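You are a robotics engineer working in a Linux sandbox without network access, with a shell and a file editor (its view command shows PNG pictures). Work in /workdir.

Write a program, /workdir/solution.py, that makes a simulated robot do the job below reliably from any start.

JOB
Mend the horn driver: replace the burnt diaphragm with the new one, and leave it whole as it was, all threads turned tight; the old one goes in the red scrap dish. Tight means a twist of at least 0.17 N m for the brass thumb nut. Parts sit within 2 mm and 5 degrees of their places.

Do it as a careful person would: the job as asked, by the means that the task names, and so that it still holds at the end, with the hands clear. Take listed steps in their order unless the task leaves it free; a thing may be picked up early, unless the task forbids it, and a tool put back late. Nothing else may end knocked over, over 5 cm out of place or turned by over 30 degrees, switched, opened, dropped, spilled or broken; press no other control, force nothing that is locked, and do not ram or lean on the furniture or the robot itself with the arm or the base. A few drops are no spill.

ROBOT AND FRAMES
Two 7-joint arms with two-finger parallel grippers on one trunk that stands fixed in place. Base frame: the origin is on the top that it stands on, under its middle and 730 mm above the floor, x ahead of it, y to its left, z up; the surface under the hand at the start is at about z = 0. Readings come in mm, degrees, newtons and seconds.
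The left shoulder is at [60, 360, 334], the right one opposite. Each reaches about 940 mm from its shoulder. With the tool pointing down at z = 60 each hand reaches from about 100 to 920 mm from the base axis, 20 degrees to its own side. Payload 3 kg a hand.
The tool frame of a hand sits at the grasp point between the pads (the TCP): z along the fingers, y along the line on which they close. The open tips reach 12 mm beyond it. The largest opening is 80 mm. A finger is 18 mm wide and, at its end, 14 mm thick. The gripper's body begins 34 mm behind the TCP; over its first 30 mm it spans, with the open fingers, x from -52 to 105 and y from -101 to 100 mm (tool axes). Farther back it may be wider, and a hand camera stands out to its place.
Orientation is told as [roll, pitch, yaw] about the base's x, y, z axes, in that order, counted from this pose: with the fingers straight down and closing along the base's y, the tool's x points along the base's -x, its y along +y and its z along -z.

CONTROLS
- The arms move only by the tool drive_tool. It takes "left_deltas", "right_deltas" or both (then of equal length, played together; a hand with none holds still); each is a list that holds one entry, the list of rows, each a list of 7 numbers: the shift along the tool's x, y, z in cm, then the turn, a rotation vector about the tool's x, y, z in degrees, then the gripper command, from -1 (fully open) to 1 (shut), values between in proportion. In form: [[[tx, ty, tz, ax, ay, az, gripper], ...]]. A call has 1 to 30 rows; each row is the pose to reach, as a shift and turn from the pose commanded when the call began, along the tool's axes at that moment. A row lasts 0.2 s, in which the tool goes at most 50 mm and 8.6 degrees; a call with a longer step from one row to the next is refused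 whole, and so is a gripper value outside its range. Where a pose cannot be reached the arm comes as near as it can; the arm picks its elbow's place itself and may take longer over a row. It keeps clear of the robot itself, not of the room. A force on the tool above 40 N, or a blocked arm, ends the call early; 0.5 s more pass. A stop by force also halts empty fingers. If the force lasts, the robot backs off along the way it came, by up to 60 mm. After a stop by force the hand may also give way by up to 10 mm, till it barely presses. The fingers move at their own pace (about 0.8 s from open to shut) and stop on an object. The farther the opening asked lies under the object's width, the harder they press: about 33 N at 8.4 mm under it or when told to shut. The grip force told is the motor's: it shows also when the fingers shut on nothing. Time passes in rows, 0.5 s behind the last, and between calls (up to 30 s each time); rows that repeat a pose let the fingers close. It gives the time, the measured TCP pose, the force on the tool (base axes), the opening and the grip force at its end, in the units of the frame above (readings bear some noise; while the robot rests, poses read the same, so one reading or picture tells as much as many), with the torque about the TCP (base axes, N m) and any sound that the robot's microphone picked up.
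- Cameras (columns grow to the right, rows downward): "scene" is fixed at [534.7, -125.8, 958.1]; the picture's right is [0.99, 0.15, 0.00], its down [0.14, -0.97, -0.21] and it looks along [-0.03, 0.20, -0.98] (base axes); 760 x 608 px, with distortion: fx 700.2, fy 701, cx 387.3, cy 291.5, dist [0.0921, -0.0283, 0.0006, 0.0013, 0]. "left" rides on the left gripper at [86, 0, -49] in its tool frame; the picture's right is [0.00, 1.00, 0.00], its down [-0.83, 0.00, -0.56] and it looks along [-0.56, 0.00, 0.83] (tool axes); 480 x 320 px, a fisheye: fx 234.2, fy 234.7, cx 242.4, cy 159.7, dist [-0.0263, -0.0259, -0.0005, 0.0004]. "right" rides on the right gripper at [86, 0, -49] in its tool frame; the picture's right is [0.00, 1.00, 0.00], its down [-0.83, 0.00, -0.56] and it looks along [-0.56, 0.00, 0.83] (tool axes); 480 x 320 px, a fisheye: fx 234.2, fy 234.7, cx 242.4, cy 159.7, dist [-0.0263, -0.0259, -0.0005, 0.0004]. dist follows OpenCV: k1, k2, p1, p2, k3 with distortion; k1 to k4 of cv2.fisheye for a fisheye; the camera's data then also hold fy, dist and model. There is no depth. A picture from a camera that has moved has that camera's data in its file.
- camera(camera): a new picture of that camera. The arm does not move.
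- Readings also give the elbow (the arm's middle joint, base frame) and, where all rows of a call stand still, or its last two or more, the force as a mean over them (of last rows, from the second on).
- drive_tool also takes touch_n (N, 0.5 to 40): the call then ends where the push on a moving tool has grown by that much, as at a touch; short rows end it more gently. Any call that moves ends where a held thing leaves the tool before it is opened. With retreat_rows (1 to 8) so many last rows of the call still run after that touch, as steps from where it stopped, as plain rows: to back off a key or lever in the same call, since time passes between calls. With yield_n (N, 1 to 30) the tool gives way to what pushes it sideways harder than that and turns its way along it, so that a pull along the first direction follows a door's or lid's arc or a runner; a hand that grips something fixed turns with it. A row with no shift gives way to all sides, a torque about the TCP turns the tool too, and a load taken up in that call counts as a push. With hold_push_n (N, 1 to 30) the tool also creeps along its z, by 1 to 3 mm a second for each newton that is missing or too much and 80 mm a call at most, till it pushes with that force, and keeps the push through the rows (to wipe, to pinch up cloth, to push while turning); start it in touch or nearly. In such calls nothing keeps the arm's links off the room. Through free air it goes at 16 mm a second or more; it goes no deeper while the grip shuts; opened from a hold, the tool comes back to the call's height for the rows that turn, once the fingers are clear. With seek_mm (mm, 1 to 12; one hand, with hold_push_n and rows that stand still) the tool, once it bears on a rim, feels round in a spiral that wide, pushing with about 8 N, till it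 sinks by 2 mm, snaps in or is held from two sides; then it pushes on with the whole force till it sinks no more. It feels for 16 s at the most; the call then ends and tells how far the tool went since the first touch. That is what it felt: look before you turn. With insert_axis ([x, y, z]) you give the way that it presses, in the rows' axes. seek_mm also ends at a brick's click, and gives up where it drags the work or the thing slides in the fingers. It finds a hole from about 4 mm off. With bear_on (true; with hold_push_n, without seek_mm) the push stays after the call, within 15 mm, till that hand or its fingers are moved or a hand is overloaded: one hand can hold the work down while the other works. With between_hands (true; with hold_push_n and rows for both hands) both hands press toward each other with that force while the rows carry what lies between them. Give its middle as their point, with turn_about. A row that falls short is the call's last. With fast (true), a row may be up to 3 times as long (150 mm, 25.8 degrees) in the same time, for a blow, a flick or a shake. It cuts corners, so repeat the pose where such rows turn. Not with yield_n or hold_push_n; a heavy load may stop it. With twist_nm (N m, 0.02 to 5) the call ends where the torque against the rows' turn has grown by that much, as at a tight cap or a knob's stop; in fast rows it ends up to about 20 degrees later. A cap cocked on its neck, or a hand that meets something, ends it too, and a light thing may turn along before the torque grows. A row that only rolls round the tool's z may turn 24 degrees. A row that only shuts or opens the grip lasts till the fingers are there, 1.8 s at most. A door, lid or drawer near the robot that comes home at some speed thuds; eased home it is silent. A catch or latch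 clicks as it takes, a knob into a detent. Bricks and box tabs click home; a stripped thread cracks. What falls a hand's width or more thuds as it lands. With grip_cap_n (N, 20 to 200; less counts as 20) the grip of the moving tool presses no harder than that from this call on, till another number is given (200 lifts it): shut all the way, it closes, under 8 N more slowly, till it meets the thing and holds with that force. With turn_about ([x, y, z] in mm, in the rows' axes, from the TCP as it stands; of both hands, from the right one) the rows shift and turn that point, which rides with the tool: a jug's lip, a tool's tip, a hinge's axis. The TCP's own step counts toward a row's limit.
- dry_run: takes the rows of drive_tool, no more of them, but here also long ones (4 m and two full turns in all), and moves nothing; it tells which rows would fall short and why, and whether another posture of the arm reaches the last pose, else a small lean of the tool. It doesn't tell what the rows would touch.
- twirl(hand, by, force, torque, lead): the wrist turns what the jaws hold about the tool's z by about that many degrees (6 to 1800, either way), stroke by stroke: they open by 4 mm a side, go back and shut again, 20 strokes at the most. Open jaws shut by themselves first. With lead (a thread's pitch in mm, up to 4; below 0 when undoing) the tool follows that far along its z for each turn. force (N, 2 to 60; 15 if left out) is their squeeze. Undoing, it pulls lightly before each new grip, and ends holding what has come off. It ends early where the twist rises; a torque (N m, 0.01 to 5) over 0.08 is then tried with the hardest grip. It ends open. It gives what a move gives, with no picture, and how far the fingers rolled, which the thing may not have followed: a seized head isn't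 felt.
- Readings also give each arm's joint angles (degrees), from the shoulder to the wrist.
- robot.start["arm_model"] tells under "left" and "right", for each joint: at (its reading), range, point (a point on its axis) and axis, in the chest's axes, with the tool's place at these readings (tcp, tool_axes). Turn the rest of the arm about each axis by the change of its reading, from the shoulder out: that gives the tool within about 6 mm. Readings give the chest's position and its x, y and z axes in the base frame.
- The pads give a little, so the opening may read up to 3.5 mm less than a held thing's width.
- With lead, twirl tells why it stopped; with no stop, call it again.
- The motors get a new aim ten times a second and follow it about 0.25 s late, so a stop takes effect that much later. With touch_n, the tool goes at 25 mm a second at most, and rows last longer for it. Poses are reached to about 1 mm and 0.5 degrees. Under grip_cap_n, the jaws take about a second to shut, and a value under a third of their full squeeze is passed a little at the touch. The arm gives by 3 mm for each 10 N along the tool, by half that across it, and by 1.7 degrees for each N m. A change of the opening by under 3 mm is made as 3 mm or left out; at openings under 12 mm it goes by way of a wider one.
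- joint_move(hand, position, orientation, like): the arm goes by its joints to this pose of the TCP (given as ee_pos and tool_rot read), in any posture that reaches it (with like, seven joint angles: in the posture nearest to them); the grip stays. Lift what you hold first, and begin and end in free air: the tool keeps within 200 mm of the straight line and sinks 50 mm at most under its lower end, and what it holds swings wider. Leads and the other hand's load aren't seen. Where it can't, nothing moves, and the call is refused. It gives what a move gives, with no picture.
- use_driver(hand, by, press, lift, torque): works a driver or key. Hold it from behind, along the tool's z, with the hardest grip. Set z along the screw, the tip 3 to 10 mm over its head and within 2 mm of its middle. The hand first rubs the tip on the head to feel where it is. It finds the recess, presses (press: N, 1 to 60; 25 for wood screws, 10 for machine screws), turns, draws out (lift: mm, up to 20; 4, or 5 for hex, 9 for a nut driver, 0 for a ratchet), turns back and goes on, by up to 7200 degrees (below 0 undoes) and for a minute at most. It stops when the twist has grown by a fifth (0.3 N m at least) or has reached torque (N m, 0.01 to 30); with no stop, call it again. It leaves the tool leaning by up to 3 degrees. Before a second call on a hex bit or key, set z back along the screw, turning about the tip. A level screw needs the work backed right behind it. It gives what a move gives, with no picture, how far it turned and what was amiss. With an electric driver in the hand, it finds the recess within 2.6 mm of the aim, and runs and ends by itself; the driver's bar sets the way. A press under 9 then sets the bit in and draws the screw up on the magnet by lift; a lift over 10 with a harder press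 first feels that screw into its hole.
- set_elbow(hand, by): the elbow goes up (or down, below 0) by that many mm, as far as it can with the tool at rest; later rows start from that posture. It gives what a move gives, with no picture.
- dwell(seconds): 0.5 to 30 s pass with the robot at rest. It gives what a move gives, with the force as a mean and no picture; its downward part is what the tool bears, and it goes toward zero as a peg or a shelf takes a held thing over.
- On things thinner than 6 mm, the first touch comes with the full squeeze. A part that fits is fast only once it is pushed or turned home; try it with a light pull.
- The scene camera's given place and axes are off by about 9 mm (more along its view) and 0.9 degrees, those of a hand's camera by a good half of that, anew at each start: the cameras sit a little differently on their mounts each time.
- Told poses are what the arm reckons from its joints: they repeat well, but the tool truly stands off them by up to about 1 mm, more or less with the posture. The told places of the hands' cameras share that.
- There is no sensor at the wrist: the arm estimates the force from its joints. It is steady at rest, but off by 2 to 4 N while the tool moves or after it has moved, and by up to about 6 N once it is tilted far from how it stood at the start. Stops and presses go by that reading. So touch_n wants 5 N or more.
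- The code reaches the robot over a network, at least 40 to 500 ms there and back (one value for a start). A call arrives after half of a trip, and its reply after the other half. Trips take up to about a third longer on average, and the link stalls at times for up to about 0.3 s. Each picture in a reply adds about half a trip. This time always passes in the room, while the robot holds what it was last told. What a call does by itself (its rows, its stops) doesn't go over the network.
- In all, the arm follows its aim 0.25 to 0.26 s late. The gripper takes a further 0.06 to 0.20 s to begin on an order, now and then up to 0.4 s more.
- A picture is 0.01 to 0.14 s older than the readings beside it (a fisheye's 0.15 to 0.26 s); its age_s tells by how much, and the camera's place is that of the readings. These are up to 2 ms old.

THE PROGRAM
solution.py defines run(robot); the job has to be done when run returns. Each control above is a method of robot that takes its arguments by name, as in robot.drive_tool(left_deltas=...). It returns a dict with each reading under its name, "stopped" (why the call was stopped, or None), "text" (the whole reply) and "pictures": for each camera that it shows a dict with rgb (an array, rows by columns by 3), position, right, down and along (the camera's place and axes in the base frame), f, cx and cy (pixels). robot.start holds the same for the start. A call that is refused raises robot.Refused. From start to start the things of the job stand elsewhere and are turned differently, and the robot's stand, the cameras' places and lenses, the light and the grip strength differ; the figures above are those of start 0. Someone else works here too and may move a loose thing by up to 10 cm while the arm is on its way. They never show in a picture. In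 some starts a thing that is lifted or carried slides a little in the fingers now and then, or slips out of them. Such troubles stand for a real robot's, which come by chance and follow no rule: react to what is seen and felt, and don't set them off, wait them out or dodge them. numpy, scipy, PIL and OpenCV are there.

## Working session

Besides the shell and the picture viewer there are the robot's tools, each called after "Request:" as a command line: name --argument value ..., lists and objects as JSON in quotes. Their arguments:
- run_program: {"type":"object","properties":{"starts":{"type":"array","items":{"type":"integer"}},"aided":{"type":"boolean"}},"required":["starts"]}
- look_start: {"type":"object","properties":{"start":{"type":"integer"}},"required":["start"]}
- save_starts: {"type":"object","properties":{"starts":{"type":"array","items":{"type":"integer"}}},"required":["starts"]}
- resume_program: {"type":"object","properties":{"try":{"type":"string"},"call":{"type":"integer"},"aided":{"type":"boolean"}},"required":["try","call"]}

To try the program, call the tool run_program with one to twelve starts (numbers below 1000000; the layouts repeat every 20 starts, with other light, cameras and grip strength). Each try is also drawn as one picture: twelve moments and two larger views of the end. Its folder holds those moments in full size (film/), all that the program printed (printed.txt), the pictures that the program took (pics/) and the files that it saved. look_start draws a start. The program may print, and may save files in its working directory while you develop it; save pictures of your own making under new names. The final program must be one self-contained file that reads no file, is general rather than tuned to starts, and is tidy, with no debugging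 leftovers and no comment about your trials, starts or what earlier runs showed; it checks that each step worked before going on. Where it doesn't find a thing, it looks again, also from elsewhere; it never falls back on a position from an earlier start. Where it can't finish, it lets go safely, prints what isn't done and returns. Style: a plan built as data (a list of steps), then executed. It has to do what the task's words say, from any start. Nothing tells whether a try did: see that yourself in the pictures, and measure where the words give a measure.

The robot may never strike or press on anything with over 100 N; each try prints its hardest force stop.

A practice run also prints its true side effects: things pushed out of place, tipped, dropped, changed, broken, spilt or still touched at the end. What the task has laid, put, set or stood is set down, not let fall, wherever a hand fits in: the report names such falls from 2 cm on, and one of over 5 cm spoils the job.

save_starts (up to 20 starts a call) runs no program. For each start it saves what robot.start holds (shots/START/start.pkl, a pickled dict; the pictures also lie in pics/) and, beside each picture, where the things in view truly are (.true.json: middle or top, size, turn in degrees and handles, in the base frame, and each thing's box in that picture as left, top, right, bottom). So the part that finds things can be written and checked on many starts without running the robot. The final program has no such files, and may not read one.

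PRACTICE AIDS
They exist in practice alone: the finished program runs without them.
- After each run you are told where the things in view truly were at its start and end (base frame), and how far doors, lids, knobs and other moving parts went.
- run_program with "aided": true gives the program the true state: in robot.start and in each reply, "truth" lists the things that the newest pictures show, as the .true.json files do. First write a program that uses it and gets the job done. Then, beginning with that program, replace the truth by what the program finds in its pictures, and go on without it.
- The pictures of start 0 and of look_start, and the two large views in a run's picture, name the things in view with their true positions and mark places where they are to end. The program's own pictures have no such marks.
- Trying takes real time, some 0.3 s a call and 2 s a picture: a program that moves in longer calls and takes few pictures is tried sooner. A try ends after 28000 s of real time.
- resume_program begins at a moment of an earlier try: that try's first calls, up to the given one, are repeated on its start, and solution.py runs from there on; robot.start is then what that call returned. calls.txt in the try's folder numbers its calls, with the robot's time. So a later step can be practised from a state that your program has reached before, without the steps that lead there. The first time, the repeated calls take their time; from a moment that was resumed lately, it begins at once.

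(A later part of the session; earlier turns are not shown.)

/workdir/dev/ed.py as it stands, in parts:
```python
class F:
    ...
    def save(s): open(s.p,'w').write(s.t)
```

Request:
run_program --starts '[132,133,134,135,136,137,138,139,300,301,302,303]'

```text
start 132: the program ran to its end; ended at 952 s after 410 calls; force stops 0; side effects: none; picture: runs/026_start132/film.png
truly, at the start (base frame, mm): new diaphragm middle [593.0, 3.0, 13.0], turned 78.0 degrees; driver cover middle [417.0, 7.0, 67.0], turned 45.0 degrees; brass thumb nut middle [390.0, -21.0, 86.0], turned 45.0 degrees; brass thumb nut middle [445.0, 35.0, 86.0], turned 45.0 degrees; red scrap dish top [510.0, 149.0, 13.0], turned 129.0 degrees; red scrap dish middle [510.0, 149.0, 20.0], turned 129.0 degrees; horn driver magnet middle [417.0, 7.0, 51.0], turned 45.0 degrees; driver repair board middle [421.0, 3.0, 8.0], turned 45.0 degrees; horn driver leaflet middle [221.0, 213.0, 133.0], turned 36.0 degrees; orange cloth middle [492.0, 518.0, 19.0], its own corners [[582.0, 475.0, 1.0], [563.0, 558.0, 1.0], [448.0, 513.0, 23.0], [507.0, 464.0, 1.0]], 22% lying open
truly, at the end (base frame, mm): new diaphragm middle [415.0, 7.0, 58.0], turned 170.0 degrees; driver cover middle [415.0, 6.0, 67.0], turned 44.0 degrees; brass thumb nut middle [388.0, -21.0, 86.0], turned -82.0 degrees; brass thumb nut middle [443.0, 34.0, 86.0], turned -84.0 degrees; burnt diaphragm middle [509.0, 149.0, 22.0], turned 129.0 degrees; red scrap dish top [509.0, 149.0, 13.0], turned 129.0 degrees; horn driver magnet middle [416.0, 7.0, 51.0], turned 45.0 degrees; driver repair board middle [419.0, 3.0, 8.0], turned 45.0 degrees; red scrap dish middle [509.0, 149.0, 20.0], turned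 129.0 degrees; horn driver leaflet middle [221.0, 213.0, 133.0], turned 36.0 degrees; orange cloth middle [492.0, 518.0, 19.0], its own corners [[582.0, 475.0, 1.0], [563.0, 558.0, 1.0], [448.0, 513.0, 23.0], [507.0, 464.0, 1.0]], 22% lying open
park cover: the cover slipped out of the fingers
The horn driver is mended.

start 133: the program ran to its end; ended at 992 s after 412 calls; force stops 0; side effects: none; picture: runs/026_start133/film.png
truly, at the start (base frame, mm): new diaphragm middle [551.0, 25.0, 18.0], turned 90.0 degrees; driver cover middle [417.0, 7.0, 67.0], turned 45.0 degrees; brass thumb nut middle [390.0, -21.0, 86.0], turned 45.0 degrees; brass thumb nut middle [445.0, 35.0, 86.0], turned 45.0 degrees; red scrap dish top [575.0, 158.0, 13.0], turned 45.0 degrees; red scrap dish middle [575.0, 158.0, 20.0], turned 45.0 degrees; horn driver magnet middle [417.0, 7.0, 51.0], turned 45.0 degrees; driver repair board middle [421.0, 4.0, 8.0], turned 45.0 degrees; orange cloth middle [491.0, 519.0, 19.0], its own corners [[582.0, 476.0, 1.0], [563.0, 558.0, 1.0], [447.0, 513.0, 23.0], [507.0, 464.0, 1.0]], 22% lying open; horn driver leaflet middle [210.0, 224.0, 133.0], turned 35.0 degrees
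truly, at the end (base frame, mm): new diaphragm middle [417.0, 7.0, 58.0], turned -31.0 degrees; driver cover middle [417.0, 7.0, 67.0], turned 45.0 degrees; brass thumb nut middle [389.0, -21.0, 86.0], turned -80.0 degrees; brass thumb nut middle [444.0, 34.0, 86.0], turned -80.0 degrees; burnt diaphragm middle [575.0, 156.0, 22.0], turned 45.0 degrees; red scrap dish top [574.0, 157.0, 13.0], turned 45.0 degrees; horn driver magnet middle [416.0, 7.0, 51.0], turned 45.0 degrees; driver repair board middle [420.0, 3.0, 8.0], turned 45.0 degrees; red scrap dish middle [574.0, 157.0, 20.0], turned 45.0 degrees; horn driver leaflet middle [210.0, 224.0, 133.0], turned 35.0 degrees; orange cloth middle [491.0, 519.0, 19.0], its own corners [[582.0, 476.0, 1.0], [563.0, 558.0, 1.0], [447.0, 513.0, 23.0], [507.0, 464.0, 1.0]], 22% lying open
The horn driver is mended.

start 134: the program ran to its end; ended at 1039 s after 442 calls; force stops 0; side effects: none; picture: runs/026_start134/film.png
truly, at the start (base frame, mm): new diaphragm middle [628.0, 64.0, 18.0], turned 144.0 degrees; driver cover middle [417.0, 7.0, 67.0], turned 45.0 degrees; brass thumb nut middle [390.0, -21.0, 86.0], turned 45.0 degrees; brass thumb nut middle [445.0, 35.0, 86.0], turned 45.0 degrees; red scrap dish top [492.0, 151.0, 13.0], turned 77.0 degrees; horn driver leaflet middle [270.0, 279.0, 133.0], turned 50.0 degrees; red scrap dish middle [492.0, 151.0, 20.0], turned 77.0 degrees; orange cloth middle [492.0, 518.0, 19.0], its own corners [[582.0, 475.0, 1.0], [563.0, 558.0, 1.0], [448.0, 513.0, 23.0], [507.0, 464.0, 1.0]], 22% lying open; horn driver magnet middle [417.0, 7.0, 51.0], turned 45.0 degrees; driver repair board middle [421.0, 3.0, 8.0], turned 45.0 degrees
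truly, at the end (base frame, mm): new diaphragm middle [418.0, 4.0, 58.0], turned 144.0 degrees; driver cover middle [418.0, 4.0, 67.0], turned 45.0 degrees; brass thumb nut middle [390.0, -23.0, 86.0], turned -88.0 degrees; brass thumb nut middle [445.0, 32.0, 86.0], turned -102.0 degrees; burnt diaphragm middle [493.0, 149.0, 22.0], turned 78.0 degrees; red scrap dish top [492.0, 149.0, 13.0], turned 77.0 degrees; horn driver magnet middle [417.0, 4.0, 51.0], turned 45.0 degrees; driver repair board middle [421.0, 1.0, 8.0], turned 45.0 degrees; red scrap dish middle [492.0, 149.0, 20.0], turned 77.0 degrees; horn driver leaflet middle [270.0, 279.0, 133.0], turned 50.0 degrees; orange cloth middle [492.0, 518.0, 19.0], its own corners [[582.0, 475.0, 1.0], [563.0, 558.0, 1.0], [448.0, 513.0, 23.0], [507.0, 464.0, 1.0]], 22% lying open
seat felt pad: the felt pad is no longer where it was
The horn driver is mended.

start 135: the program ran to its end; ended at 1089 s after 490 calls; force stops 0; side effects: none; picture: runs/026_start135/film.png
truly, at the start (base frame, mm): new diaphragm middle [637.0, 49.0, 13.0], turned 77.0 degrees; driver cover middle [417.0, 7.0, 67.0], turned 45.0 degrees; brass thumb nut middle [390.0, -21.0, 86.0], turned 45.0 degrees; brass thumb nut middle [445.0, 35.0, 86.0], turned 45.0 degrees; red scrap dish top [511.0, 152.0, 13.0], turned -143.0 degrees; red scrap dish middle [511.0, 152.0, 20.0], turned -143.0 degrees; horn driver leaflet middle [238.0, 261.0, 133.0], turned 36.0 degrees; horn driver magnet middle [417.0, 7.0, 51.0], turned 45.0 degrees; driver repair board middle [421.0, 3.0, 8.0], turned 45.0 degrees; orange cloth middle [492.0, 518.0, 19.0], its own corners [[582.0, 475.0, 1.0], [563.0, 558.0,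 1.0], [448.0, 513.0, 23.0], [507.0, 464.0, 1.0]], 22% lying open
truly, at the end (base frame, mm): new diaphragm middle [418.0, 7.0, 58.0], turned 174.0 degrees; driver cover middle [418.0, 7.0, 67.0], turned 44.0 degrees; brass thumb nut middle [390.0, -21.0, 86.0], turned -82.0 degrees; brass thumb nut middle [445.0, 34.0, 86.0], turned -82.0 degrees; burnt diaphragm middle [512.0, 152.0, 22.0], turned 37.0 degrees; red scrap dish top [512.0, 152.0, 13.0], turned -143.0 degrees; horn driver magnet middle [418.0, 7.0, 51.0], turned 44.0 degrees; driver repair board middle [421.0, 3.0, 8.0], turned 45.0 degrees; red scrap dish middle [512.0, 152.0, 20.0], turned -143.0 degrees; horn driver leaflet middle [238.0, 261.0, 133.0], turned 36.0 degrees; orange cloth middle [492.0, 518.0, 19.0], its own corners [[582.0, 475.0, 1.0], [563.0, 558.0, 1.0], [448.0, 513.0, 23.0], [507.0, 464.0, 1.0]], 22% lying open
park cover: the cover slipped out of the fingers
park cover: the cover slipped out of the fingers
seat cover: the cover slipped out of the fingers
seat far nut: the far nut does not go into its place
The horn driver is mended.

start 136: the program ran to its end; ended at 1012 s after 422 calls; force stops 1, the hardest at 40 N; side effects: none; picture: runs/026_start136/film.png
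truly, at the start (base frame, mm): new diaphragm middle [642.0, 51.0, 13.0], turned 108.0 degrees; driver cover middle [417.0, 7.0, 67.0], turned 45.0 degrees; brass thumb nut middle [390.0, -21.0, 86.0], turned 45.0 degrees; brass thumb nut middle [445.0, 35.0, 86.0], turned 45.0 degrees; red scrap dish top [542.0, 146.0, 13.0], turned -70.0 degrees; horn driver leaflet middle [260.0, 248.0, 133.0], turned 57.0 degrees; red scrap dish middle [542.0, 146.0, 20.0], turned -70.0 degrees; orange cloth middle [492.0, 518.0, 19.0], its own corners [[582.0, 475.0, 1.0], [563.0, 558.0, 1.0], [448.0, 513.0, 23.0], [507.0, 464.0, 1.0]], 22% lying open; horn driver magnet middle [417.0, 7.0, 51.0], turned 45.0 degrees; driver repair board middle [421.0, 3.0, 8.0], turned 45.0 degrees
truly, at the end (base frame, mm): new diaphragm middle [416.0, 8.0, 58.0], turned -160.0 degrees; driver cover middle [416.0, 8.0, 67.0], turned 45.0 degrees; brass thumb nut middle [388.0, -20.0, 86.0], turned -85.0 degrees; brass thumb nut middle [443.0, 35.0, 86.0], turned -101.0 degrees; burnt diaphragm middle [541.0, 147.0, 22.0], turned 112.0 degrees; red scrap dish top [541.0, 146.0, 13.0], turned -70.0 degrees; horn driver magnet middle [416.0, 7.0, 51.0], turned 45.0 degrees; driver repair board middle [420.0, 4.0, 8.0], turned 45.0 degrees; red scrap dish middle [541.0, 146.0, 20.0], turned -70.0 degrees; horn driver leaflet middle [260.0, 248.0, 133.0], turned 57.0 degrees; orange cloth middle [492.0, 518.0, 19.0], its own corners [[582.0, 475.0, 1.0], [563.0, 558.0, 1.0], [448.0, 513.0, 23.0], [507.0, 464.0, 1.0]], 22% lying open
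seat near nut: the near nut slipped out of the fingers
The horn driver is mended.

start 137: the program ran to its end; ended at 999 s after 393 calls; force stops 0; side effects: none; picture: runs/026_start137/film.png
truly, at the start (base frame, mm): new diaphragm middle [641.0, 51.0, 13.0], turned -118.0 degrees; driver cover middle [417.0, 7.0, 67.0], turned 45.0 degrees; brass thumb nut middle [390.0, -21.0, 86.0], turned 45.0 degrees; brass thumb nut middle [445.0, 35.0, 86.0], turned 45.0 degrees; red scrap dish top [575.0, 158.0, 13.0], turned 45.0 degrees; horn driver magnet middle [417.0, 7.0, 51.0], turned 45.0 degrees; driver repair board middle [421.0, 3.0, 8.0], turned 45.0 degrees; red scrap dish middle [575.0, 158.0, 20.0], turned 45.0 degrees; horn driver leaflet middle [224.0, 227.0, 133.0], turned 47.0 degrees; orange cloth middle [492.0, 518.0, 19.0], its own corners [[582.0, 475.0, 1.0], [563.0, 558.0, 1.0], [448.0, 513.0, 23.0], [507.0, 464.0, 1.0]], 22% lying open
truly, at the end (base frame, mm): new diaphragm middle [414.0, 6.0, 58.0], turned 152.0 degrees; driver cover middle [414.0, 6.0, 67.0], turned 45.0 degrees; brass thumb nut middle [386.0, -21.0, 86.0], turned -92.0 degrees; brass thumb nut middle [442.0, 34.0, 86.0], turned -79.0 degrees; burnt diaphragm middle [572.0, 158.0, 22.0], turned 45.0 degrees; red scrap dish top [572.0, 157.0, 13.0], turned 45.0 degrees; horn driver magnet middle [414.0, 6.0, 51.0], turned 45.0 degrees; driver repair board middle [418.0, 3.0, 8.0], turned 45.0 degrees; horn driver leaflet middle [224.0, 227.0, 133.0], turned 47.0 degrees; red scrap dish middle [572.0, 157.0, 20.0], turned 45.0 degrees; orange cloth middle [492.0, 518.0, 19.0], its own corners [[582.0, 475.0, 1.0], [563.0, 558.0, 1.0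], [448.0, 513.0, 23.0], [507.0, 464.0, 1.0]], 22% lying open
The horn driver is mended.

start 138: the program ran to its end; ended at 961 s after 401 calls; force stops 0; side effects: none; picture: runs/026_start138/film.png
truly, at the start (base frame, mm): new diaphragm middle [541.0, 60.0, 19.0], turned 45.0 degrees; driver cover middle [417.0, 7.0, 67.0], turned 45.0 degrees; brass thumb nut middle [390.0, -21.0, 86.0], turned 45.0 degrees; brass thumb nut middle [445.0, 35.0, 86.0], turned 45.0 degrees; red scrap dish top [575.0, 158.0, 13.0], turned 45.0 degrees; red scrap dish middle [575.0, 158.0, 20.0], turned 45.0 degrees; horn driver leaflet middle [277.0, 283.0, 133.0], turned 57.0 degrees; horn driver magnet middle [417.0, 7.0, 51.0], turned 45.0 degrees; driver repair board middle [421.0, 3.0, 8.0], turned 45.0 degrees; orange cloth middle [492.0, 518.0, 19.0], its own corners [[582.0, 475.0, 1.0], [563.0, 558.0, 1.0], [448.0, 513.0, 23.0], [507.0, 464.0, 1.0]], 22% lying open
truly, at the end (base frame, mm): new diaphragm middle [417.0, 8.0, 58.0], turned -91.0 degrees; driver cover middle [417.0, 8.0, 67.0], turned 44.0 degrees; brass thumb nut middle [390.0, -20.0, 86.0], turned -84.0 degrees; brass thumb nut middle [445.0, 35.0, 86.0], turned -80.0 degrees; burnt diaphragm middle [576.0, 158.0, 22.0], turned 45.0 degrees; red scrap dish top [575.0, 158.0, 13.0], turned 45.0 degrees; horn driver magnet middle [418.0, 7.0, 51.0], turned 44.0 degrees; driver repair board middle [421.0, 4.0, 8.0], turned 45.0 degrees; red scrap dish middle [575.0, 158.0, 20.0], turned 45.0 degrees; horn driver leaflet middle [277.0, 283.0, 133.0], turned 57.0 degrees; orange cloth middle [492.0, 518.0, 19.0], its own corners [[582.0, 475.0, 1.0], [563.0, 558.0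, 1.0], [448.0, 513.0, 23.0], [507.0, 464.0, 1.0]], 22% lying open
The horn driver is mended.

start 139: the program ran to its end; ended at 1021 s after 441 calls; force stops 0; side effects: none; picture: runs/026_start139/film.png
truly, at the start (base frame, mm): new diaphragm middle [573.0, 20.0, 18.0], turned 124.0 degrees; driver cover middle [417.0, 7.0, 67.0], turned 45.0 degrees; brass thumb nut middle [390.0, -21.0, 86.0], turned 45.0 degrees; brass thumb nut middle [445.0, 35.0, 86.0], turned 45.0 degrees; red scrap dish top [575.0, 158.0, 13.0], turned 45.0 degrees; red scrap dish middle [575.0, 158.0, 20.0], turned 45.0 degrees; horn driver leaflet middle [238.0, 233.0, 133.0], turned 61.0 degrees; orange cloth middle [492.0, 518.0, 19.0], its own corners [[582.0, 475.0, 1.0], [563.0, 558.0, 1.0], [448.0, 513.0, 23.0], [507.0, 464.0, 1.0]], 22% lying open; horn driver magnet middle [417.0, 7.0, 51.0], turned 45.0 degrees; driver repair board middle [421.0, 3.0, 8.0], turned 45.0 degrees
truly, at the end (base frame, mm): new diaphragm middle [416.0, 5.0, 58.0], turned 23.0 degrees; driver cover middle [416.0, 6.0, 67.0], turned 45.0 degrees; brass thumb nut middle [388.0, -22.0, 86.0], turned -90.0 degrees; brass thumb nut middle [444.0, 33.0, 86.0], turned -101.0 degrees; burnt diaphragm middle [574.0, 157.0, 22.0], turned 46.0 degrees; red scrap dish top [574.0, 156.0, 13.0], turned 45.0 degrees; horn driver magnet middle [416.0, 6.0, 51.0], turned 45.0 degrees; driver repair board middle [420.0, 2.0, 8.0], turned 45.0 degrees; horn driver leaflet middle [238.0, 233.0, 133.0], turned 61.0 degrees; red scrap dish middle [574.0, 156.0, 20.0], turned 45.0 degrees; orange cloth middle [492.0, 518.0, 19.0], its own corners [[582.0, 475.0, 1.0], [563.0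, 558.0, 1.0], [448.0, 513.0, 23.0], [507.0, 464.0, 1.0]], 22% lying open
The horn driver is mended.

start 300: the program ran to its end; ended at 1027 s after 403 calls; force stops 1, the hardest at 40 N; side effects: none; picture: runs/026_start300/film.png
truly, at the start (base frame, mm): new diaphragm middle [563.0, 27.0, 18.0], turned -121.0 degrees; driver cover middle [417.0, 7.0, 67.0], turned 45.0 degrees; brass thumb nut middle [390.0, -21.0, 86.0], turned 45.0 degrees; brass thumb nut middle [445.0, 35.0, 86.0], turned 45.0 degrees; red scrap dish top [575.0, 158.0, 13.0], turned 45.0 degrees; red scrap dish middle [575.0, 158.0, 20.0], turned 45.0 degrees; horn driver leaflet middle [293.0, 289.0, 133.0], turned 41.0 degrees; orange cloth middle [492.0, 518.0, 19.0], its own corners [[582.0, 475.0, 1.0], [563.0, 558.0, 1.0], [448.0, 513.0, 23.0], [507.0, 464.0, 1.0]], 22% lying open; horn driver magnet middle [417.0, 7.0, 51.0], turned 45.0 degrees
truly, at the end (base frame, mm): new diaphragm middle [419.0, 5.0, 58.0], turned 135.0 degrees; driver cover middle [418.0, 6.0, 67.0], turned 45.0 degrees; brass thumb nut middle [391.0, -22.0, 86.0], turned -35.0 degrees; brass thumb nut middle [446.0, 33.0, 86.0], turned -76.0 degrees; burnt diaphragm middle [577.0, 158.0, 22.0], turned 45.0 degrees; red scrap dish top [576.0, 156.0, 13.0], turned 45.0 degrees; horn driver magnet middle [418.0, 6.0, 51.0], turned 45.0 degrees; driver repair board middle [422.0, 2.0, 8.0], turned 45.0 degrees; red scrap dish middle [576.0, 156.0, 20.0], turned 45.0 degrees; horn driver leaflet middle [293.0, 289.0, 133.0], turned 41.0 degrees; orange cloth middle [492.0, 518.0, 19.0], its own corners [[582.0, 475.0, 1.0], [563.0, 558.0, 1.0], [448.0, 513.0, 23.0], [507.0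, 464.0, 1.0]], 22% lying open
park near nut: the near nut slipped out of the fingers
The horn driver is mended.

start 301: the program ran to its end; ended at 956 s after 413 calls; force stops 0; side effects: none; picture: runs/026_start301/film.png
truly, at the start (base frame, mm): new diaphragm middle [605.0, -13.0, 9.0], turned 69.0 degrees; driver cover middle [417.0, 7.0, 67.0], turned 45.0 degrees; brass thumb nut middle [390.0, -21.0, 86.0], turned 45.0 degrees; brass thumb nut middle [445.0, 35.0, 86.0], turned 45.0 degrees; red scrap dish top [575.0, 158.0, 13.0], turned 45.0 degrees; red scrap dish middle [575.0, 158.0, 20.0], turned 45.0 degrees; horn driver leaflet middle [272.0, 269.0, 133.0], turned 52.0 degrees; horn driver magnet middle [417.0, 7.0, 51.0], turned 45.0 degrees; driver repair board middle [421.0, 4.0, 8.0], turned 45.0 degrees; orange cloth middle [491.0, 519.0, 19.0], its own corners [[582.0, 476.0, 1.0], [563.0, 558.0, 1.0], [447.0, 513.0, 23.0], [507.0, 464.0, 1.0]], 22% lying open
truly, at the end (base frame, mm): new diaphragm middle [417.0, 5.0, 58.0], turned 1.0 degrees; driver cover middle [416.0, 5.0, 67.0], turned 45.0 degrees; brass thumb nut middle [389.0, -23.0, 86.0], turned -103.0 degrees; brass thumb nut middle [444.0, 32.0, 86.0], turned -101.0 degrees; burnt diaphragm middle [575.0, 155.0, 22.0], turned 45.0 degrees; red scrap dish top [575.0, 156.0, 13.0], turned 45.0 degrees; horn driver magnet middle [417.0, 5.0, 51.0], turned 45.0 degrees; driver repair board middle [420.0, 1.0, 8.0], turned 45.0 degrees; red scrap dish middle [575.0, 156.0, 20.0], turned 45.0 degrees; horn driver leaflet middle [272.0, 269.0, 133.0], turned 52.0 degrees; orange cloth middle [491.0, 519.0, 19.0], its own corners [[582.0, 476.0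, 1.0], [563.0, 558.0, 1.0], [447.0, 513.0, 23.0], [507.0, 464.0, 1.0]], 22% lying open
The horn driver is mended.

start 302: the program ran to its end; ended at 913 s after 405 calls; force stops 0; side effects: none; picture: runs/026_start302/film.png
truly, at the start (base frame, mm): new diaphragm middle [633.0, 48.0, 14.0], turned -173.0 degrees; driver cover middle [417.0, 7.0, 67.0], turned 45.0 degrees; brass thumb nut middle [390.0, -21.0, 86.0], turned 45.0 degrees; brass thumb nut middle [445.0, 35.0, 86.0], turned 45.0 degrees; red scrap dish top [575.0, 158.0, 13.0], turned 45.0 degrees; red scrap dish middle [575.0, 158.0, 20.0], turned 45.0 degrees; horn driver magnet middle [417.0, 7.0, 51.0], turned 45.0 degrees; horn driver leaflet middle [296.0, 298.0, 133.0], turned 34.0 degrees; driver repair board middle [421.0, 3.0, 8.0], turned 45.0 degrees
truly, at the end (base frame, mm): new diaphragm middle [417.0, 8.0, 58.0], turned -90.0 degrees; driver cover middle [417.0, 7.0, 67.0], turned 45.0 degrees; brass thumb nut middle [389.0, -20.0, 86.0], turned -78.0 degrees; brass thumb nut middle [444.0, 35.0, 86.0], turned -78.0 degrees; burnt diaphragm middle [574.0, 160.0, 22.0], turned 45.0 degrees; red scrap dish top [575.0, 157.0, 13.0], turned 45.0 degrees; horn driver magnet middle [417.0, 7.0, 51.0], turned 45.0 degrees; driver repair board middle [420.0, 3.0, 8.0], turned 45.0 degrees; red scrap dish middle [575.0, 157.0, 20.0], turned 45.0 degrees; horn driver leaflet middle [296.0, 298.0, 133.0], turned 34.0 degrees; orange cloth middle [492.0, 518.0, 19.0], its own corners [[582.0, 475.0, 1.0], [563.0, 558.0, 1.0], [448.0, 513.0, 23.0], [507.0, 464.0, 1.0]], 22% lying open
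The horn driver is mended.

start 303: the program ran to its end; ended at 935 s after 430 calls; force stops 0; side effects: none; picture: runs/026_start303/film.png
truly, at the start (base frame, mm): new diaphragm middle [582.0, 19.0, 18.0], turned 65.0 degrees; driver cover middle [417.0, 7.0, 67.0], turned 45.0 degrees; brass thumb nut middle [390.0, -21.0, 86.0], turned 45.0 degrees; brass thumb nut middle [445.0, 35.0, 86.0], turned 45.0 degrees; red scrap dish top [509.0, 144.0, 13.0], turned -145.0 degrees; horn driver magnet middle [417.0, 7.0, 51.0], turned 45.0 degrees; driver repair board middle [421.0, 3.0, 8.0], turned 45.0 degrees; orange cloth middle [492.0, 518.0, 19.0], its own corners [[582.0, 475.0, 1.0], [563.0, 558.0, 1.0], [448.0, 513.0, 23.0], [507.0, 464.0, 1.0]], 22% lying open; red scrap dish middle [509.0, 144.0, 20.0], turned -145.0 degrees; horn driver leaflet middle [247.0, 231.0, 133.0], turned 33.0 degrees
truly, at the end (base frame, mm): new diaphragm middle [417.0, 7.0, 58.0], turned 94.0 degrees; driver cover middle [416.0, 7.0, 67.0], turned 45.0 degrees; brass thumb nut middle [389.0, -21.0, 86.0], turned -78.0 degrees; brass thumb nut middle [444.0, 34.0, 86.0], turned -76.0 degrees; burnt diaphragm middle [509.0, 144.0, 22.0], turned 35.0 degrees; red scrap dish top [508.0, 144.0, 13.0], turned -145.0 degrees; horn driver magnet middle [417.0, 6.0, 51.0], turned 45.0 degrees; driver repair board middle [421.0, 3.0, 8.0], turned 45.0 degrees; red scrap dish middle [508.0, 144.0, 20.0], turned -145.0 degrees; horn driver leaflet middle [247.0, 231.0, 133.0], turned 33.0 degrees; orange cloth middle [492.0, 518.0, 19.0], its own corners [[582.0, 475.0, 1.0], [563.0, 558.0, 1.0], [448.0, 513.0, 23.0], [507.0, 464.0, 1.0]], 22%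 lying open
survey: the driver was not found
survey: the driver was not found
The horn driver is mended.
```

```bash
cd /workdir; cp solution.py dev/solution_v026.py; cp dev/p1_vision.py dev/p1_v026.bak; cp dev/p2_job.py dev/p2_v026.bak; ls runs/026_start300 runs/026_start303; ls runs/026_start303/pics | head -40; head -c 1500 runs/026_start300/calls.txt; cat dev/chk.py; cat dev/rec.py
```

```text
runs/026_start300:
calls.txt
film
film.png
pics
printed.txt
solution.py

runs/026_start303:
calls.txt
film
film.png
pics
printed.txt
solution.py
000_left.json
000_left.png
000_right.json
000_right.png
000_scene.json
000_scene.png
006_scene.json
006_scene.png
008_right.json
008_right.png
011_right.json
011_right.png
013_right.json
013_right.png
016_right.json
016_right.png
022_scene.json
022_scene.png
024_right.json
024_right.png
027_right.json
027_right.png
029_right.json
029_right.png
032_right.json
032_right.png
038_scene.json
038_scene.png
040_right.json
040_right.png
042_right.json
042_right.png
045_right.json
045_right.png
047_right.json
047_right.png
049_right.json
049_right.png
052_right.json
052_right.png
1 1.5 s drive_tool
2 3.9 s drive_tool
3 4.9 s drive_tool
4 6.1 s drive_tool
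5 6.4 s camera
6 9.9 s drive_tool
7 10.2 s camera
8 12.2 s drive_tool
9 12.6 s camera
10 16.1 s drive_tool
11 16.4 s camera
12 19.9 s drive_tool
13 20.2 s camera
14 22.0 s drive_tool
15 22.3 s camera
16 26.2 s drive_tool
17 26.6 s camera
18 30.3 s drive_tool
19 30.6 s camera
20 35.0 s drive_tool
21 35.3 s camera
22 37.0 s drive_tool
23 38.6 s drive_tool
24 38.9 s camera
25 41.3 s drive_tool
26 43.3 s drive_tool
27 44.5 s drive_tool
28 45.7 s drive_tool
29 51.1 s drive_tool
30 58.9 s drive_tool
31 66.3 s drive_tool
32 73.6 s drive_tool
33 81.2 s drive_tool
34 88.6 s drive_tool
35 96.0 s drive_tool
36 103.6 s drive_tool
37 106.0 s drive_tool
38 107.8 s drive_tool
39 109.2 s drive_tool
40 113.2 s drive_tool
41 114.4 s drive_tool
42 117.0 s drive_tool
43 117.3 s camera
44 121.7 s drive_tool
45 122.0 s camera
46 124.3 s drive_tool
47 128.7 s drive_tool
48 129.0 s camera
49 131.4 s drive_tool
50 133.3 s drive_tool
51 135.1 s drive_tool
52 136.8 s drive_tool
53 139.2 s drive_tool
54 141.1 s drive_tool
55 141.4 s camera
56 142.9 s drive_tool
57 147.8 s drive_tool
58 152.8 s drive_tool
59 153.9 s drive_tool
60 155.8 s drive_tool
61 157.8 s drive_tool
62 159.9 s drive_tool
63 164.2 s drive_tool
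64 164.4 s camera
65 168.8 s drive_tool
66 169.1 s camera
67 173.7 s drive_tool
68 174.0 s camera
69 178.3 s drive_tool
70 178.6 s camera
71 181.5 s drive_tool
72 183.1 s drive_tool
73 183.4 s camera
74 185.8 s drive_tooimport sys,re,glob
for d in sorted(glob.glob('/workdir/runs/%s*'%sys.argv[1])):
    L=open(d+'/log.txt').read().splitlines()
    tw=[];cur=[];prev=None;pad=[]
    for l in L:
        if l.startswith('====='):
            if cur: tw.append(cur); cur=[]
        m=re.search(r' T \[([^]]*)\]',l)
        if m and 'bears_twist' in l:
            t=float(m.group(1).split(',')[2])
            if 'bears_twist>jaws' in l: cur.append(round(prev-t,2))
            prev=t
        if 'PADOFF' in l: pad.append(l.split('PADOFF')[1].strip())
    print(d[-12:],tw,'pad',pad[1:])


# ======== development recorder (not part of the program)
import pickle as _pickle, time as _time, sys as _sys, traceback as _tb
_LOG = open('log.txt', 'w'); _T0 = _time.time()
def _log(*a): print(*a, file=_LOG, flush=True)
def _r(p): return None if p is None else np.round(np.asarray(p, float), 1).tolist()
class _Rec:
    def __init__(s, robot):
        s.r = robot; s.start = robot.start; s.Refused = robot.Refused; s.n = 0; s.k = 0; s.last = robot.start; s.truth = robot.start.get('truth') or []
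        if 'right_opening' not in s.start: s.start = s.last = robot.dwell(seconds=0.5)
        s.f = open('snaps.pk', 'wb'); s.job = None
    def who(s):
        f = _sys._getframe(2); names = []
        while f and f.f_code.co_name not in ('carry_out', 'run', '_run0'):
            if f.f_code.co_name not in ('<genexpr>', '<listcomp>', 'drive', 'call', 'wrapped'): names.append(f.f_code.co_name)
            f = f.f_back
        return '>'.join(names[::-1])
    def drive_tool(s, **kw):
        s.n += 1; h = 'left' if 'left_deltas' in kw else 'right'; w = s.who()
        try: l = s.last = s.r.drive_tool(**kw)
        except s.Refused as e:
            _log(s.n, w, 'REFUSED', e); raise
        rows = kw[h + '_deltas'][0]
        _log(s.n, 't', l['clock'], w, len(rows), {k: v for k, v in kw.items() if 'deltas' not in k} or '', l[h + '_ee_pos'], l[h + '_tool_rot'], 'F', l[h + '_wrist_force'], 'T', l[h + '_torque'], 'op', l[h + '_opening'], l[h + '_finger_force'], 'j', [round(l[h + '_joint angles'][i]) for i in (3, 4, 5, 6)], ('STOP ' + str(l['stopped'])) if l['stopped'] else '', ('SOUND ' + str(l['sound'])) if l.get('sound') else '')
        return l
    def camera(s, **kw):
        s.n += 1; w = s.who(); r = s.r.camera(**kw); s.truth = r.get('truth') or []
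        j = s.job
        _pickle.dump(dict(k=s.k, call=s.n, tag=w, cam=kw['camera'], pic=r['pictures'][kw['camera']], truth=r.get('truth'), read={k: v for k, v in s.last.items() if k not in ('pictures', 'truth', 'text')},
                          mount=None if j is None else j.camera.mount.copy(), driver=None if j is None or j.driver is None else j.driver.copy(),
                          held=None if j is None or j.held is None else (j.held.name, j.hold.copy()), parts=None if j is None else {n: None if p.pose is None else p.pose.copy() for n, p in j.parts.items()}), s.f); s.f.flush()
        _log(s.n, 'PIC', s.k, w); s.k += 1
        return r
    def __getattr__(s, name):
        def call(**kw):
            s.n += 1
            try: l = getattr(s.r, name)(**kw)
            except s.Refused as e:
                _log(s.n, name, 'REFUSED', e); raise
            if name != 'dry_run': s.last = l
            h = kw.get('hand', 'right')
            _log(s.n, 't', l.get('clock'), s.who(), name, h, l.get(h + '_ee_pos'), l.get(h + '_tool_rot'), 'op', l.get(h + '_opening'), 'j', l.get(h + '_joint angles'), l.get('stopped'))
            return l
        return call
_NAMES = {'near nut': 'thumb nut', 'far nut': 'thumb nut', 'cover': 'driver cover', 'felt pad': 'felt pad', 'burnt diaphragm': 'burnt dia', 'new diaphragm': 'new dia'}
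def _true(job, name, near):
    c = [t for t in job.robot.truth if name in t['name'] and 'centre' in t]
    if not c or near is None: return None
    return min(c, key=lambda t: np.linalg.norm(np.array(t['centre'][:2]) - near[:2]))
def _cmp(job, part, pose, tag):
    t = _true(job, _NAMES[part.name], pose)
    mid = to_base(pose, (0, 0, part.kind.height / 2))
    _log('   ', tag, part.name, 'UPTURNED' if part.upturned else '', _r(pose), *(('| err', _r(mid - t['centre']), 'true', t['centre'], 'yaw', t.get('yaw'), 'tilt', t.get('tilt')) if t else ()))
def _wrap(name, after):
    old = getattr(Job, name)
    def wrapped(self, *a, **k):
        self.robot.job = self
        out = old(self, *a, **k)
        try: after(self, *a)
        except Exception: _log(_tb.format_exc())
        return out
    wrapped.__name__ = name
    setattr(Job, name, wrapped)
def _drv(job, *a):
    t = _true(job, 'magnet', job.driver); _log('    DRIVER', _r(job.driver), t and (t['centre'], t.get('yaw')), 'mount', _r(job.camera.mount))
def _dish(job):
    t = _true(job, 'dish', job.dish); _log('    DISH', _r(job.dish), t and (t['centre'], t.get('yaw')))
_find0 = Job.find
def _find(self, part):
    views = _find0(self, part)
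    if part.name == 'felt pad' and apart(part.pose, self.driver) < 6: _log('    PADOFF', _r(part.pose[:2] - self.driver[:2])); _drv(self)
    _cmp(self, part, part.pose, 'FOUND s=%.2f c=%.2f' % (support(views, self.shape_at(part, part.pose), part.pose), coloured(views, part.pose, *part.kind.shape.patches[0][:4])))
    return views
Job.find = _find
_wrap('reach_for', lambda j, p, *a: _cmp(j, p, p.pose, 'REACHED'))
_wrap('measure_slide', lambda j, v: (_log('    HOLD', _r(j.hold)), _cmp(j, j.held, carried(j.arm.pose, j.hold), 'HELD')))
_wrap('find_driver', _drv); _wrap('check_driver', _drv); _wrap('find_dish', _dish); _wrap('snap', lambda j: None)
_carry0 = carry_out
def carry_out(job, step):
    job.robot.job = job
    _log('=====', described(step), 'real', round(_time.time() - _T0))
    ok = _carry0(job, step)
    if step[0].__name__ == 'survey' and ok: _drv(job)
    return ok
_print0 = print
def print(*a, **k):
    _print0(*a, **k)
    if 'file' not in k: _print0('!!!!!', *a, file=_LOG, flush=True)
_run0 = run
def run(robot):
    try: _run0(_Rec(robot))
    except Exception: _log(_tb.format_exc()); raise
```

View /workdir/runs/026_start300/film.png

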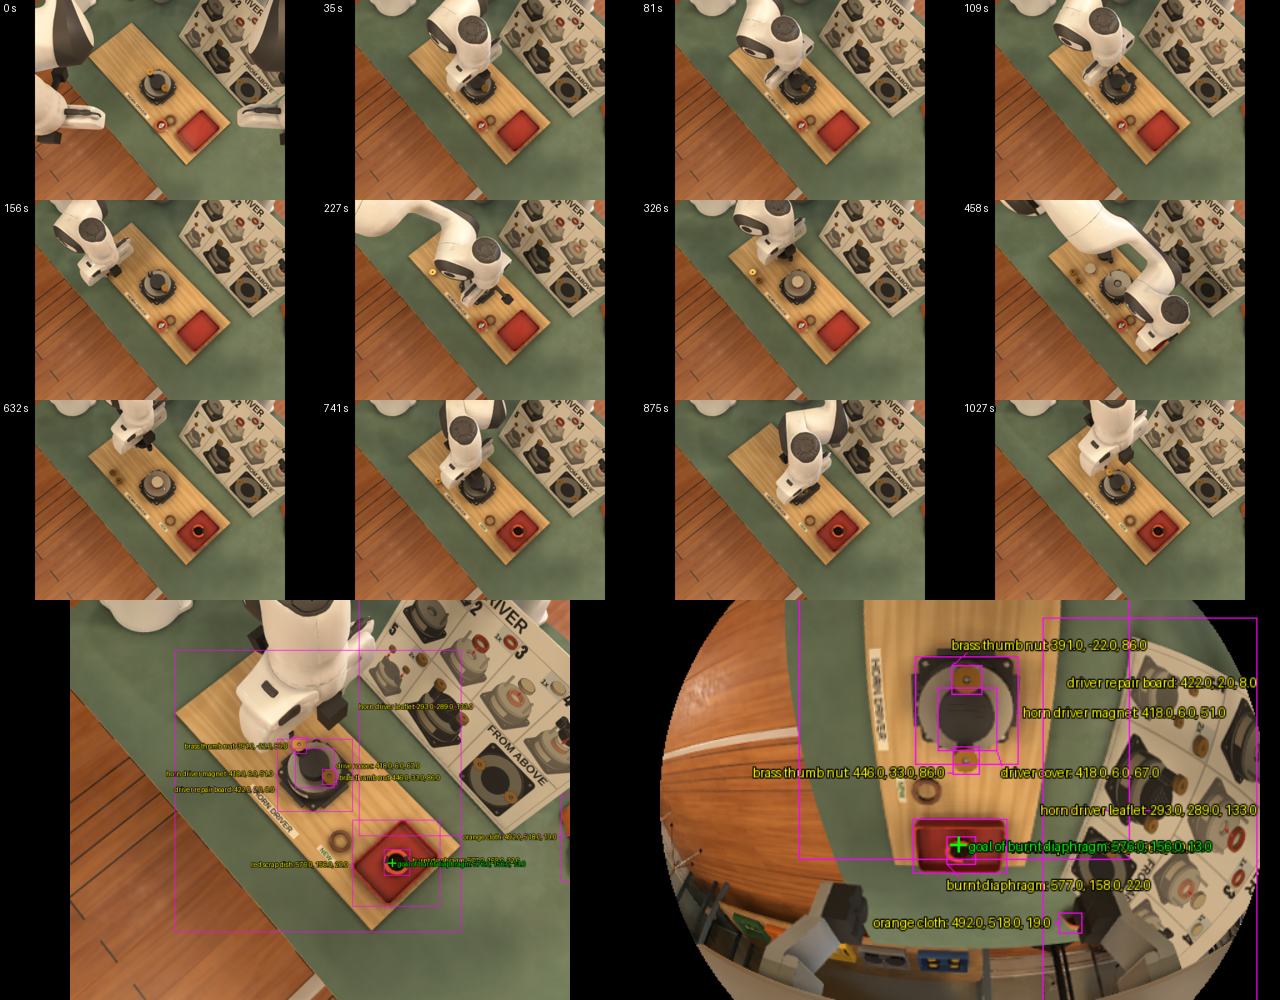

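```bash
cd /workdir; python3 - <<'E'
from PIL import Image
import glob
d='runs/026_start303/pics/'
names=['006_scene','008_right','011_right','013_right','016_right','024_right','027_right','040_right','042_right']
W=Image.new('RGB',(1440,960))
for i,n in enumerate(names):
    im=Image.open(d+n+'.png').convert('RGB').resize((480,320))
    W.paste(im,((i%3)*480,(i//3)*320))
W.save('pics/s303.png')
E
cat runs/026_start303/pics/008_right.json; sed -n 1,55p runs/026_start303/calls.txt | tr '\n' ';'; tail -3 runs/026_start300/calls.txt
```

```text
{"position": [387.4, -57.5, 340.1], "right": [-0.6816, 0.7317, 0.0012], "down": [0.6063, 0.5639, 0.5608], "along": [0.4097, 0.3829, -0.828], "f": 234.2, "cx": 242.4, "cy": 159.7, "fy": 234.7, "dist": [-0.0263, -0.0259, -0.0005, 0.0004], "model": "fisheye", "age_s": 0.199}1 1.6 s drive_tool;2 3.3 s drive_tool;3 4.1 s drive_tool;4 5.1 s drive_tool;5 5.2 s camera;6 7.3 s drive_tool;7 7.4 s camera;8 10.3 s drive_tool;9 10.4 s camera;10 14.8 s drive_tool;11 14.9 s camera;12 18.7 s drive_tool;13 18.8 s camera;14 19.9 s drive_tool;15 20.9 s drive_tool;16 21.9 s drive_tool;17 22.7 s drive_tool;18 23.6 s drive_tool;19 23.7 s camera;20 26.2 s drive_tool;21 26.3 s camera;22 29.3 s drive_tool;23 29.4 s camera;24 33.8 s drive_tool;25 33.8 s camera;26 37.6 s drive_tool;27 37.7 s camera;28 39.0 s drive_tool;29 39.9 s drive_tool;30 40.9 s drive_tool;31 41.7 s drive_tool;32 42.6 s drive_tool;33 42.7 s camera;34 45.2 s drive_tool;35 45.3 s camera;36 47.1 s drive_tool;37 47.2 s camera;38 50.4 s drive_tool;39 50.5 s camera;40 53.7 s drive_tool;41 53.8 s camera;42 55.2 s drive_tool;43 55.3 s camera;44 58.9 s drive_tool;45 59.0 s camera;46 62.3 s drive_tool;47 62.4 s camera;48 66.4 s drive_tool;49 66.5 s camera;50 67.7 s drive_tool;51 69.1 s drive_tool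;52 69.1 s camera;53 71.2 s drive_tool;54 73.0 s drive_tool;55 73.9 s drive_tool;401 1024.1 s drive_tool
402 1024.4 s camera
403 1027.1 s drive_tool
```

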